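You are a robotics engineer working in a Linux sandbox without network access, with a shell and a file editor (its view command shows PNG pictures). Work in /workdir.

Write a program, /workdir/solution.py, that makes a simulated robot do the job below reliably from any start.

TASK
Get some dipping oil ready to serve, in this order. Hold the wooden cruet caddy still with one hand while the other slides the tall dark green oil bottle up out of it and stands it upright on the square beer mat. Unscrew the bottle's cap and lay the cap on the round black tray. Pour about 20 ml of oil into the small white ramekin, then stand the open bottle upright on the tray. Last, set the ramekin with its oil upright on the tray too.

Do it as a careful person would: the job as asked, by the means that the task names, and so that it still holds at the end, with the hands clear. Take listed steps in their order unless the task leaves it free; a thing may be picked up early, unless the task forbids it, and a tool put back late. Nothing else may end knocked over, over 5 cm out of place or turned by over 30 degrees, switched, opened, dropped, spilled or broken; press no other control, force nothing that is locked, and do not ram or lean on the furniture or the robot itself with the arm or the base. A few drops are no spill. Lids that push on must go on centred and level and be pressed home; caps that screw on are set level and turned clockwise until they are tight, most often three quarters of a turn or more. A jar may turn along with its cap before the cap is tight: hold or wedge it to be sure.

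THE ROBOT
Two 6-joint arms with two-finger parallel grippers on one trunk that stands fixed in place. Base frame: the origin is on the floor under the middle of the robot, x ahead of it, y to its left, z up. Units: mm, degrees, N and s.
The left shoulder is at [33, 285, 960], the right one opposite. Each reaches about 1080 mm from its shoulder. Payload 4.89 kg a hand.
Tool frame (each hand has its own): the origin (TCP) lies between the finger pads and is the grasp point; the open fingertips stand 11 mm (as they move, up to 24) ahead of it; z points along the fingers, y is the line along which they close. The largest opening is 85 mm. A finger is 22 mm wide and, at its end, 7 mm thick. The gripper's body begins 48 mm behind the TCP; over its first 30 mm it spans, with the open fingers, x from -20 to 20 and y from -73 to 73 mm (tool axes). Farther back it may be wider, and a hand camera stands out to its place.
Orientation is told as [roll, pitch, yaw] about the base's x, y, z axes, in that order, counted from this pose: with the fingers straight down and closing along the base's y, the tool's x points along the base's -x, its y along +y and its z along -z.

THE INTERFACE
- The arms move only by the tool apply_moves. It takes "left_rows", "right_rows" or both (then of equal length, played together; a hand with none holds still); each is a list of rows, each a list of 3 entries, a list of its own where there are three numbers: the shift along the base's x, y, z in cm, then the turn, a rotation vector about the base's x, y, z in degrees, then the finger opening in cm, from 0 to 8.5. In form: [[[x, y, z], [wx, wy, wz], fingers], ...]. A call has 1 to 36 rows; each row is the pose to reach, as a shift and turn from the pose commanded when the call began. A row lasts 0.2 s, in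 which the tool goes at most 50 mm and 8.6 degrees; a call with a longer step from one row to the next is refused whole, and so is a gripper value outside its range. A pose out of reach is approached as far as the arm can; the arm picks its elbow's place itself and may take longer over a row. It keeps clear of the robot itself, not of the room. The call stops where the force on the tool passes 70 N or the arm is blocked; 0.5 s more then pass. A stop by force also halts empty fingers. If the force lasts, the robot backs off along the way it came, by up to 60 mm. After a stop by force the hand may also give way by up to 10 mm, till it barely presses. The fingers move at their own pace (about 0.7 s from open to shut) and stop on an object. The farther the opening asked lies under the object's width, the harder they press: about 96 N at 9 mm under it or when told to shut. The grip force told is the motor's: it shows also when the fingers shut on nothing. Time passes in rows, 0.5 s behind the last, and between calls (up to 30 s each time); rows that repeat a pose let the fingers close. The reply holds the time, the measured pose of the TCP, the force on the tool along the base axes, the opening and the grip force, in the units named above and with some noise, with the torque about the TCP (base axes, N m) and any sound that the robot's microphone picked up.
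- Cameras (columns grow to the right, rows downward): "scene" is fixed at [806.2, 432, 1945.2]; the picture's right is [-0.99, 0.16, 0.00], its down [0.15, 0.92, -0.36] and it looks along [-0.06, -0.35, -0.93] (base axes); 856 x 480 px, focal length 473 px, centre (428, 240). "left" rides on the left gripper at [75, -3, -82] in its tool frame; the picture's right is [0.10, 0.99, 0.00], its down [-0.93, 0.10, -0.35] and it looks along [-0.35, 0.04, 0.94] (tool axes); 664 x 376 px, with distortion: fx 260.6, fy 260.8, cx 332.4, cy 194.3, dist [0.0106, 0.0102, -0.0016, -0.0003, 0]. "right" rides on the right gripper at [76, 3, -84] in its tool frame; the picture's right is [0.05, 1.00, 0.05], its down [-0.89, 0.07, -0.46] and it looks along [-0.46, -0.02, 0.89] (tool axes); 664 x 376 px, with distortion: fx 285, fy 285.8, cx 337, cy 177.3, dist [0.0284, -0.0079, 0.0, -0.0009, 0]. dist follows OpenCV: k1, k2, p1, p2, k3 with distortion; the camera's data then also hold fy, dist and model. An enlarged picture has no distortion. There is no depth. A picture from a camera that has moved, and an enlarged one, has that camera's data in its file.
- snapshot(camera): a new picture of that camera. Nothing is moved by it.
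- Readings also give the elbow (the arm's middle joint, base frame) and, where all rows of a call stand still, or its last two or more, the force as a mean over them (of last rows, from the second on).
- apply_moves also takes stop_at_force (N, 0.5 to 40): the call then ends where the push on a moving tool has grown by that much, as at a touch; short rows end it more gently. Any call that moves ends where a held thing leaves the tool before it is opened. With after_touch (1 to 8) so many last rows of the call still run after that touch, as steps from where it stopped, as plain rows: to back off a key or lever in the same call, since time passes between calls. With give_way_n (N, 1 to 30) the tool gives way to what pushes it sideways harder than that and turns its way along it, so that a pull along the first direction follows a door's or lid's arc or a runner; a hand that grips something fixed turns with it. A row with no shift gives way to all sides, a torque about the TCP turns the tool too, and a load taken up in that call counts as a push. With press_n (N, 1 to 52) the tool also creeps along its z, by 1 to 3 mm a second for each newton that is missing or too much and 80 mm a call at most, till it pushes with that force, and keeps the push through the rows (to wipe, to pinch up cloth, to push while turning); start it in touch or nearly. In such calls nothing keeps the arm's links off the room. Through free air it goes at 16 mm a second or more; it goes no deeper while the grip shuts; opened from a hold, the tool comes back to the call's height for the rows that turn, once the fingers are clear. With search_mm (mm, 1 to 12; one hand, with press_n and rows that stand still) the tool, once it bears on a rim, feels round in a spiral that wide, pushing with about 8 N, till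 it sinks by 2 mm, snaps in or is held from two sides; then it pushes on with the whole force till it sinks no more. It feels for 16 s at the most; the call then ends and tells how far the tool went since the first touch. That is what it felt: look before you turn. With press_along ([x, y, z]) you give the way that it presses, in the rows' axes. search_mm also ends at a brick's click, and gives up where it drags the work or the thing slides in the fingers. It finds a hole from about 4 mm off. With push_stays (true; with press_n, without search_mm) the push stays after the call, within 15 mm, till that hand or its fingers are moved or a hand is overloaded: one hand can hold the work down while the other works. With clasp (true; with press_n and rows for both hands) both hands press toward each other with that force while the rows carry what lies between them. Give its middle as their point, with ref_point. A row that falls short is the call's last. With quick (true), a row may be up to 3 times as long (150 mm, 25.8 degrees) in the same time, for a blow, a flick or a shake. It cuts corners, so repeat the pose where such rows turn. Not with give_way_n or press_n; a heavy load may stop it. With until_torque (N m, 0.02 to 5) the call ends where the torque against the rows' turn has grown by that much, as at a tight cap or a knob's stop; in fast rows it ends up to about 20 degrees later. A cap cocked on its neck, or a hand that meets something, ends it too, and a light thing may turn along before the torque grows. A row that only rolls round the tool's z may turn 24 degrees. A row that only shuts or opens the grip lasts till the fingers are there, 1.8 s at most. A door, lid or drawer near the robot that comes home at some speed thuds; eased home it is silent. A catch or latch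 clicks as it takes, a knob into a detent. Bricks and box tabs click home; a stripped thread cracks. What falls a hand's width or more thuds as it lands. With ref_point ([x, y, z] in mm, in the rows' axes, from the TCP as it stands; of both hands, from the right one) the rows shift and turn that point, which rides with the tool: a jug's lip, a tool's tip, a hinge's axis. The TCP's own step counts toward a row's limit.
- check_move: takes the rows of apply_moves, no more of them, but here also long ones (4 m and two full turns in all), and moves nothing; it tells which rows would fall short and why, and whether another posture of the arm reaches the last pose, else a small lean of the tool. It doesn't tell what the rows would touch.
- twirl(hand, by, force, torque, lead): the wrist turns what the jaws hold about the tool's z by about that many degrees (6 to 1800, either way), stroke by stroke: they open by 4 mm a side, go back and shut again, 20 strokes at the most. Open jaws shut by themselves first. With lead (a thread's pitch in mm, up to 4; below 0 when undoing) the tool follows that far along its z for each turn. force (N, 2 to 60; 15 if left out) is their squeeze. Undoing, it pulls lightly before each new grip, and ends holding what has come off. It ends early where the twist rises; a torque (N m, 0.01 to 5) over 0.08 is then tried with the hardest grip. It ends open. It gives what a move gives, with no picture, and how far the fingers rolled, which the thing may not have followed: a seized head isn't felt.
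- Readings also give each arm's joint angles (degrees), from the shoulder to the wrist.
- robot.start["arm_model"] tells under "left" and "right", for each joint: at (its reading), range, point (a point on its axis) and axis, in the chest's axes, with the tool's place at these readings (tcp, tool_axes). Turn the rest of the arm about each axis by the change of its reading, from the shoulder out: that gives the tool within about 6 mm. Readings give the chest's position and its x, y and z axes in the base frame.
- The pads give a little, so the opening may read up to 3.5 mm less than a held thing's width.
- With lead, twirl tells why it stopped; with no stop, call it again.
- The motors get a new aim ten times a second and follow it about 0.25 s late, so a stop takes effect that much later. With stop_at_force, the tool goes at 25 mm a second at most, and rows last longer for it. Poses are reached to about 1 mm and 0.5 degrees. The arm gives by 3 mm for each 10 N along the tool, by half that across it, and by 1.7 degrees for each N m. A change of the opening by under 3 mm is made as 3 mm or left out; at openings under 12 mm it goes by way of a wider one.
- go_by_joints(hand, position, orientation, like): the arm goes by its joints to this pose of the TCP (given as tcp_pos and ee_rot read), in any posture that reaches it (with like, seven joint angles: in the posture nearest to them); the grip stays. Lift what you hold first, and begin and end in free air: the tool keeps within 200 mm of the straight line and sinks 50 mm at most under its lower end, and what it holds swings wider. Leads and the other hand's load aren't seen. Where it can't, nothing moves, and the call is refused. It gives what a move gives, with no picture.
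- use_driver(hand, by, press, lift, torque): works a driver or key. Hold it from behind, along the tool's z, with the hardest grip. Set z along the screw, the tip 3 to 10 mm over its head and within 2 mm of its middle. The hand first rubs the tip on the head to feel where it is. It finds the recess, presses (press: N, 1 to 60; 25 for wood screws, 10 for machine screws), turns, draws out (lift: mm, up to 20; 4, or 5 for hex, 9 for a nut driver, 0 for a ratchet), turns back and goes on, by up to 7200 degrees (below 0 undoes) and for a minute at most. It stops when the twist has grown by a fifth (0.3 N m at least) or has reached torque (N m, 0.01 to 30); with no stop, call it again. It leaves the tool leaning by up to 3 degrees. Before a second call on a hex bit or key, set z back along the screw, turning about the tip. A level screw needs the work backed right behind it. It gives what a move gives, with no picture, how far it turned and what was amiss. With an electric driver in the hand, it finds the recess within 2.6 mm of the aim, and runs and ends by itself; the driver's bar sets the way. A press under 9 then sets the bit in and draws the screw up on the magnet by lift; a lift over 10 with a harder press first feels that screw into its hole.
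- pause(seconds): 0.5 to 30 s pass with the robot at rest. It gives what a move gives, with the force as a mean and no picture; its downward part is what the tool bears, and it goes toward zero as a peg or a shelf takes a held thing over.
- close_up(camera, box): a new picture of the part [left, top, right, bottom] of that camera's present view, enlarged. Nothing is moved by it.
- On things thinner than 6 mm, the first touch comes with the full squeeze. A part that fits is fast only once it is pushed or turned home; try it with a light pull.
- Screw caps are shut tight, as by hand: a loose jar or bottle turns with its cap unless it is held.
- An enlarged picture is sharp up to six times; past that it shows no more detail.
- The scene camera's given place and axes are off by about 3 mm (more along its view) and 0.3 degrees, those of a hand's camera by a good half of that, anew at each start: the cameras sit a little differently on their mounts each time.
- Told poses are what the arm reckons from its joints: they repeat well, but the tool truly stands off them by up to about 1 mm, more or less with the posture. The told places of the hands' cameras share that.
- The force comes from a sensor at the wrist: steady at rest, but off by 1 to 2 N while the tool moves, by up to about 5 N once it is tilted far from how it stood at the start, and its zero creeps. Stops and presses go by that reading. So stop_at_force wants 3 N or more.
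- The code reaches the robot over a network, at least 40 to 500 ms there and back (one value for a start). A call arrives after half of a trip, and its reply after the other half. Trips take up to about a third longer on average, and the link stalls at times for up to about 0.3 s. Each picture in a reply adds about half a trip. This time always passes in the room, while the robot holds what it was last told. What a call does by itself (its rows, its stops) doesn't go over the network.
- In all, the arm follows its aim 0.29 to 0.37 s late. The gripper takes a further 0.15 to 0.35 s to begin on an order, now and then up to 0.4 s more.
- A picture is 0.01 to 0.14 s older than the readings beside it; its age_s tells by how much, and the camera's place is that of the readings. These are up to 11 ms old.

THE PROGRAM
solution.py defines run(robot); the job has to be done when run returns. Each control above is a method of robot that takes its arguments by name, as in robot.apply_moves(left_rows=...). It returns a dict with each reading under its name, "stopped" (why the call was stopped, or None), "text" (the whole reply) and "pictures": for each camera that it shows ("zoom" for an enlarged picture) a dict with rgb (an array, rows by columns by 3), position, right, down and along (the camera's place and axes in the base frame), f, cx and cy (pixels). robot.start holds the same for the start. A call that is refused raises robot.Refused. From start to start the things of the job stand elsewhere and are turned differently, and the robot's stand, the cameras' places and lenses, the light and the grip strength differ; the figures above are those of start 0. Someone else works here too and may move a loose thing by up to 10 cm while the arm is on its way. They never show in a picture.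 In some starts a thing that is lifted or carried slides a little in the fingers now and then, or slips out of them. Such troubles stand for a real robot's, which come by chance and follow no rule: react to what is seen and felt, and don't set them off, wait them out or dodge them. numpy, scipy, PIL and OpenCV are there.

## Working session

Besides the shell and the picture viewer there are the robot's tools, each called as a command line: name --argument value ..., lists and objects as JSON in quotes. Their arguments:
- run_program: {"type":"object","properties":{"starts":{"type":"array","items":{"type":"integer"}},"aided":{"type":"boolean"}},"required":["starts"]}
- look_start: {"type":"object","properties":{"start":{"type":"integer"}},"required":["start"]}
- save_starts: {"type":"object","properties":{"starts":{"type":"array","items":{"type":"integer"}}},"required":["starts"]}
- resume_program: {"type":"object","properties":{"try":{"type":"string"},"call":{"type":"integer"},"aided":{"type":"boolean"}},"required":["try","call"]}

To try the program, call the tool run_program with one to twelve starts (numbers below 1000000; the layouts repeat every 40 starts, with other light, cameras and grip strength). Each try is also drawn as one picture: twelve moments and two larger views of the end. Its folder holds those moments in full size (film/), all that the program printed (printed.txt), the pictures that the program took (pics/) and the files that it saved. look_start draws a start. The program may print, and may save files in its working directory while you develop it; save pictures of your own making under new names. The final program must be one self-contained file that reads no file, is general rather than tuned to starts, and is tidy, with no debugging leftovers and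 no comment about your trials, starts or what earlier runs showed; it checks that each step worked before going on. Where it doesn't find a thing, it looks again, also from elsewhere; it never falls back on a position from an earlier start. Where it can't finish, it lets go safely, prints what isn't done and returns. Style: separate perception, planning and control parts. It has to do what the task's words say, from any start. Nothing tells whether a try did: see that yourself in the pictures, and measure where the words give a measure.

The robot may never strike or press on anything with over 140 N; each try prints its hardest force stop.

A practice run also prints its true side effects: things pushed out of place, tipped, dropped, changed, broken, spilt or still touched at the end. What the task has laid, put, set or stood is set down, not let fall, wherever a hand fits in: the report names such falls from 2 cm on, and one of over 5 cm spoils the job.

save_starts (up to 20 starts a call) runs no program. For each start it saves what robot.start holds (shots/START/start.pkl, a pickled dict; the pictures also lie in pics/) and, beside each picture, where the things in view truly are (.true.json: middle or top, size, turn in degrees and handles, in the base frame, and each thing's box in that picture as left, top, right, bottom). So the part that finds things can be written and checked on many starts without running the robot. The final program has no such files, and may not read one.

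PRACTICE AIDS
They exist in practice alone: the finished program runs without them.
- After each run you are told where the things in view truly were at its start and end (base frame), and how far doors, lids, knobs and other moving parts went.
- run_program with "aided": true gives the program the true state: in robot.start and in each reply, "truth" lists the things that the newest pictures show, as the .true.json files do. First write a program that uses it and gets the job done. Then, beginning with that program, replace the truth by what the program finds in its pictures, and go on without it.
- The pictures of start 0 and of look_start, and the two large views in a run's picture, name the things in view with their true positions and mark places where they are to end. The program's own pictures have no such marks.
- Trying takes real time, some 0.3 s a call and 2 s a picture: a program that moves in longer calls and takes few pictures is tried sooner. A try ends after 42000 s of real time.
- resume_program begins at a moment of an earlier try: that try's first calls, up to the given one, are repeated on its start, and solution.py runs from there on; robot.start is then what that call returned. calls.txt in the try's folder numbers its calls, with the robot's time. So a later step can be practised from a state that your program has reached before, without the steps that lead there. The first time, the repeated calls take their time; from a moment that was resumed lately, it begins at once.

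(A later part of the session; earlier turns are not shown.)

View /tmp/a.png

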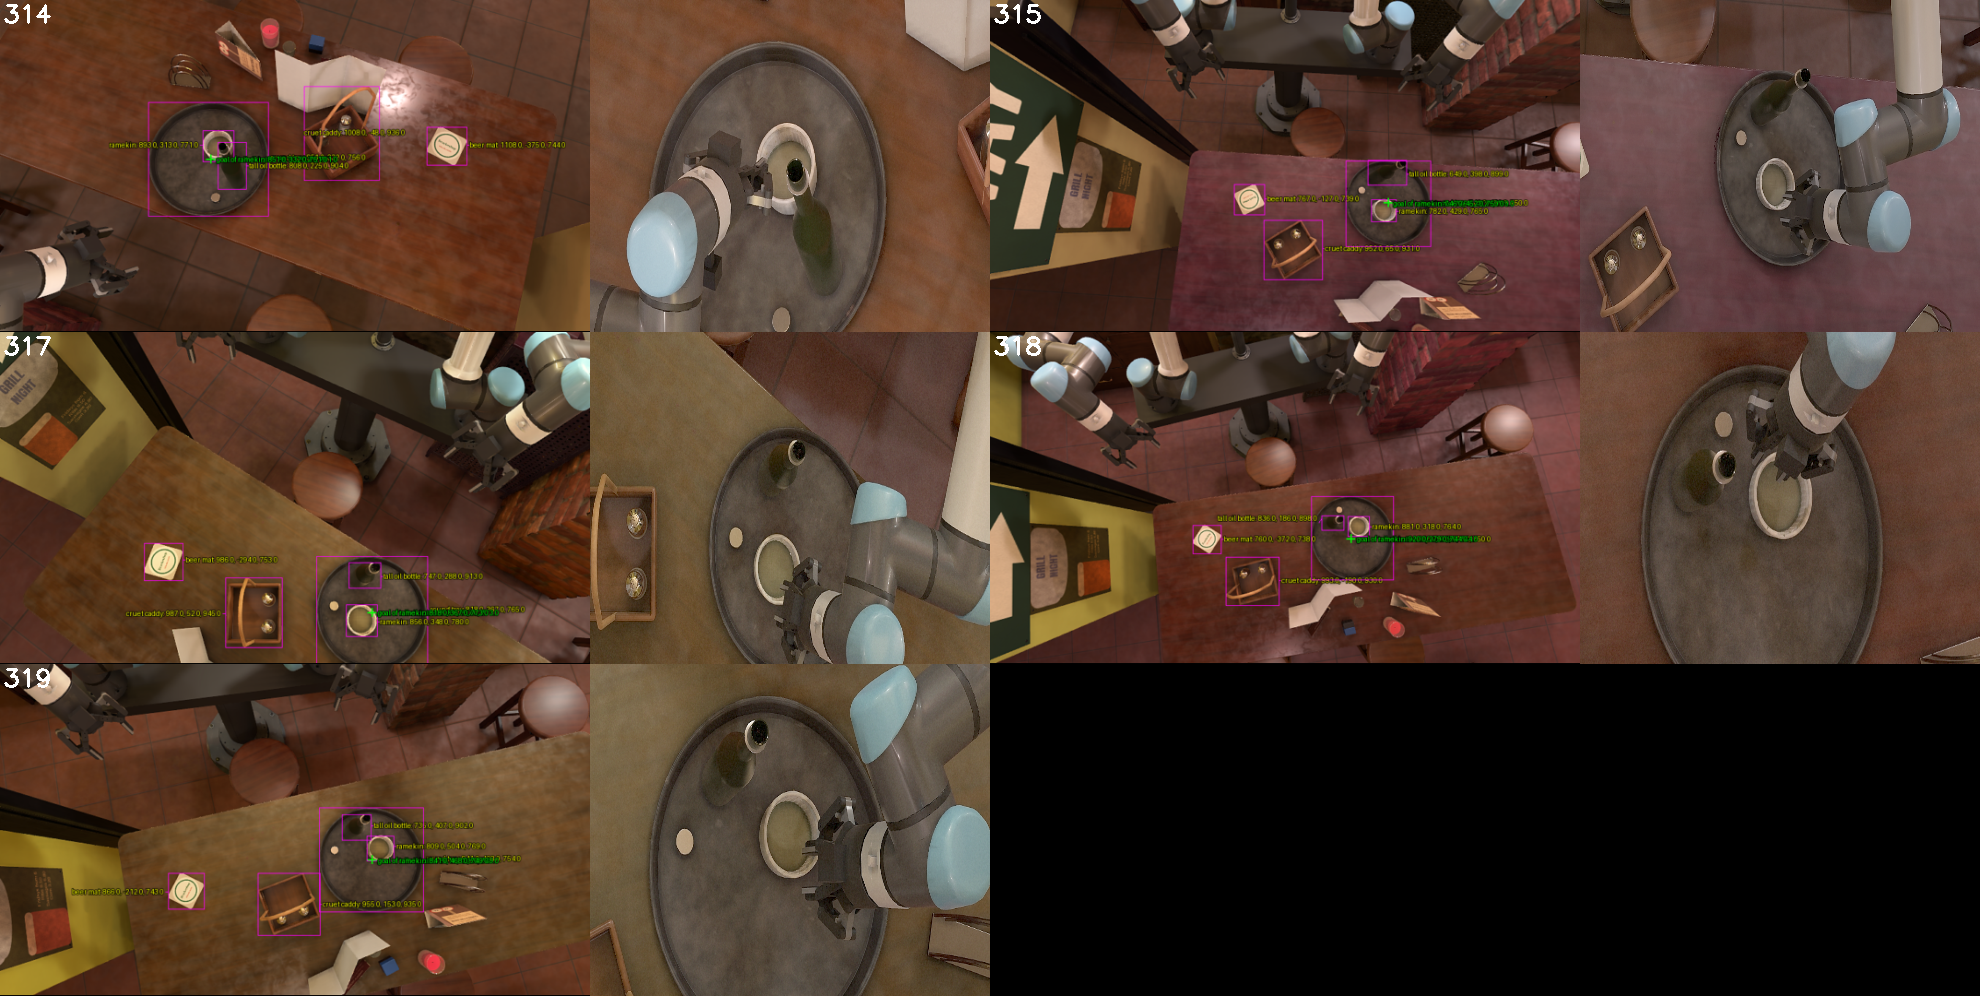

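View /tmp/b.png

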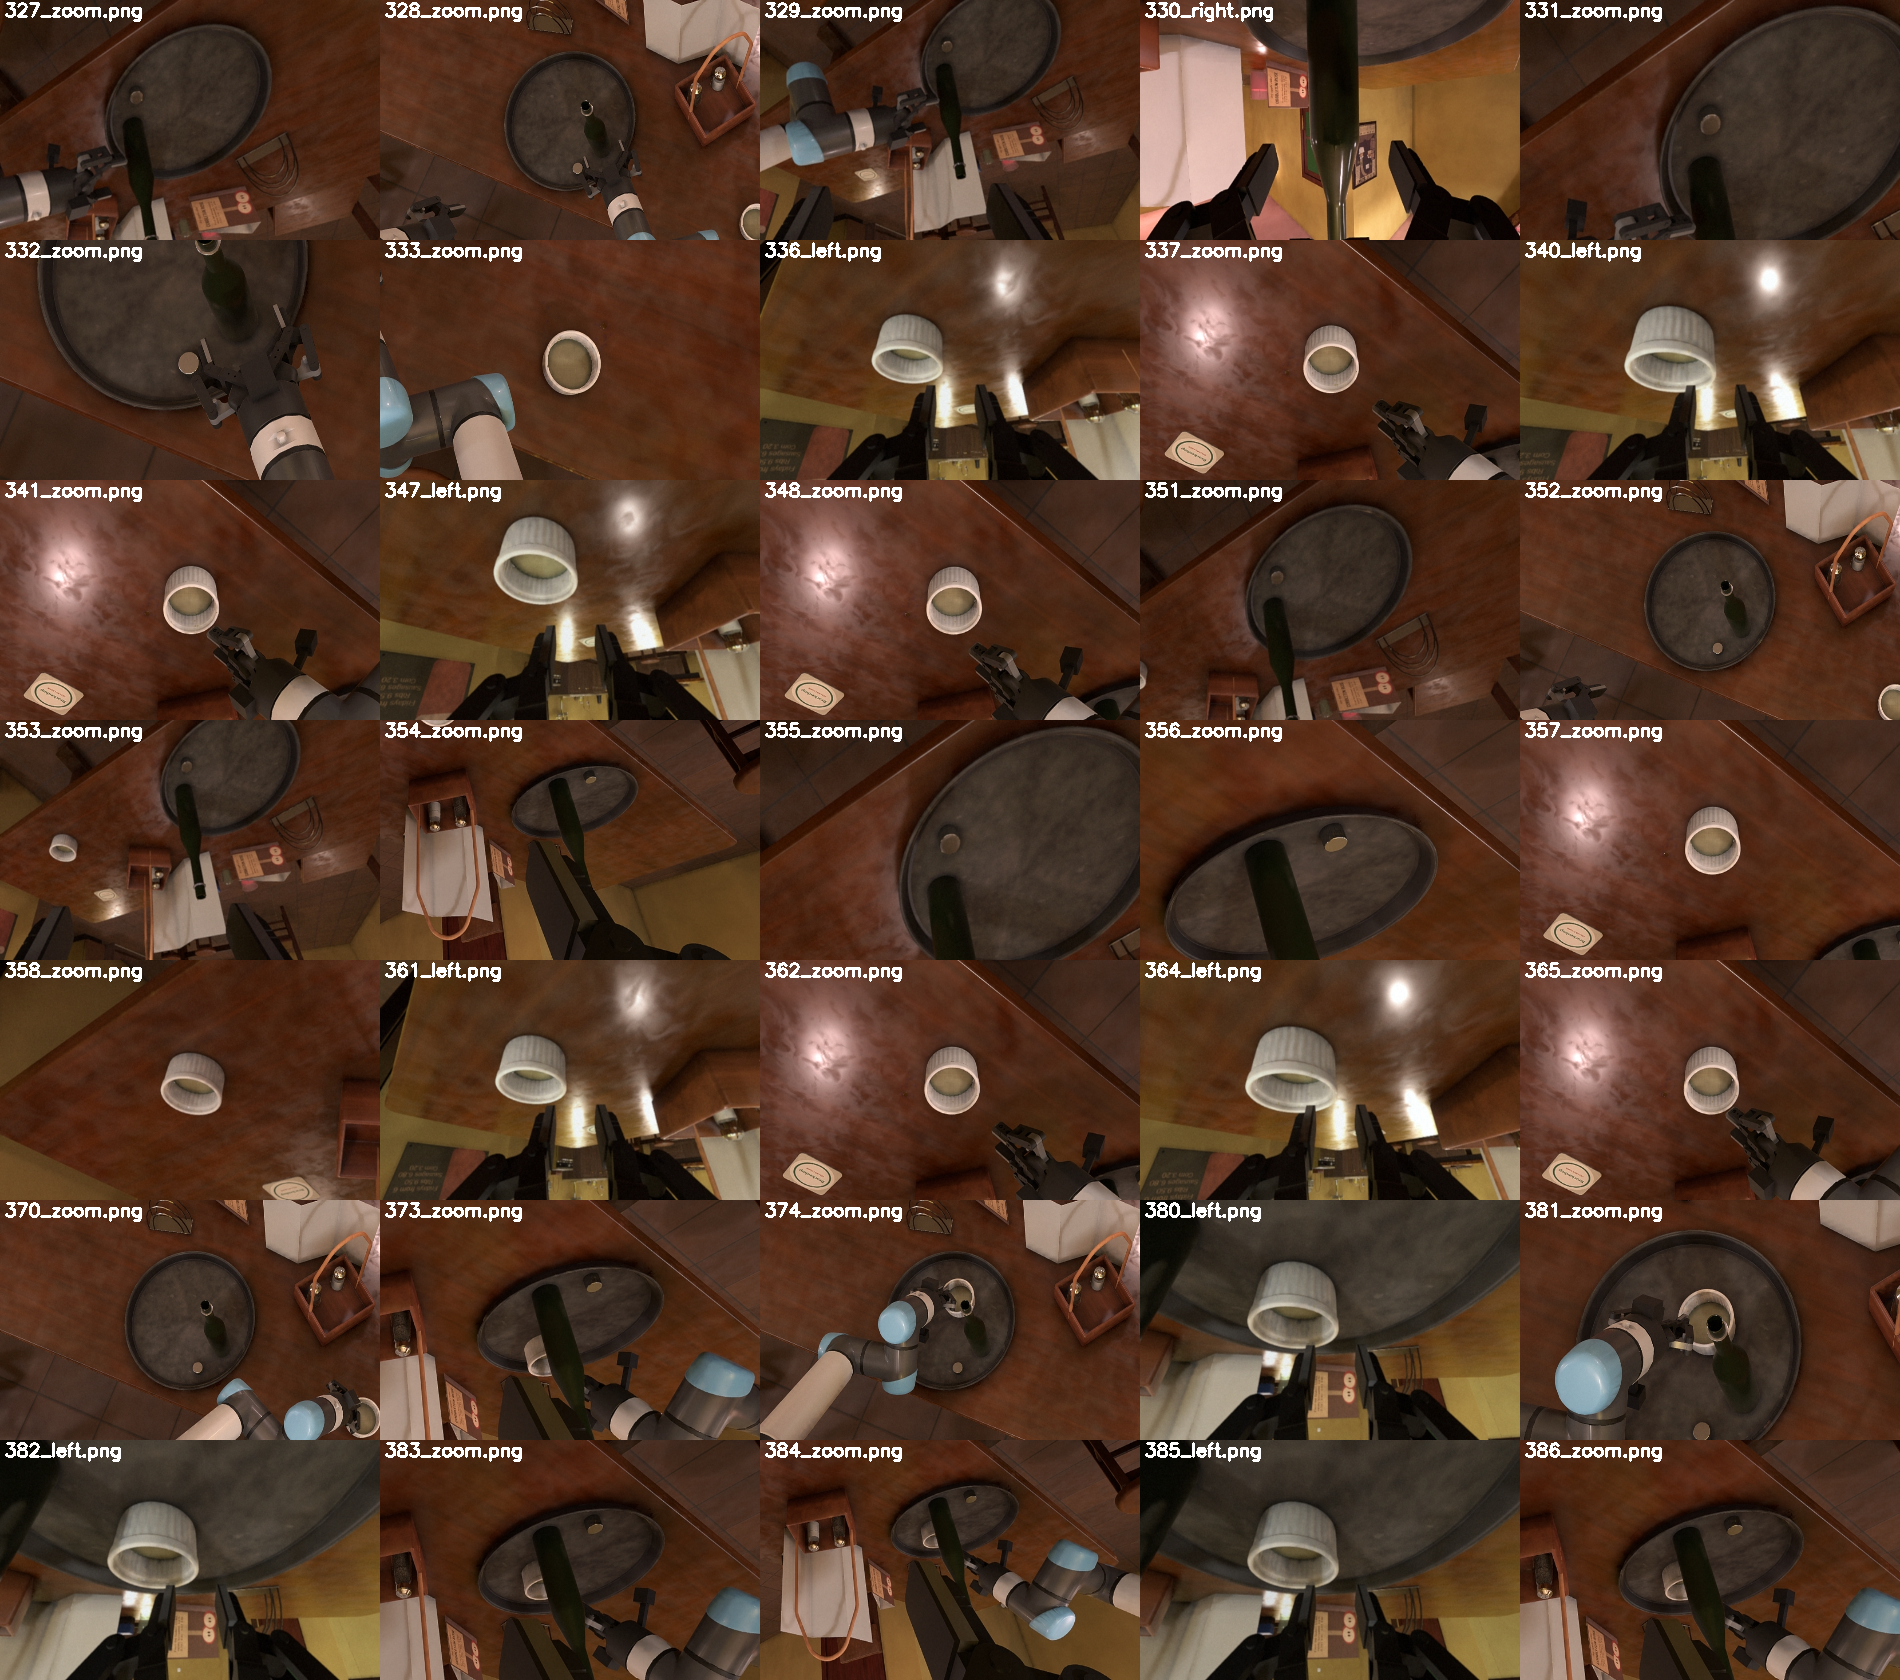

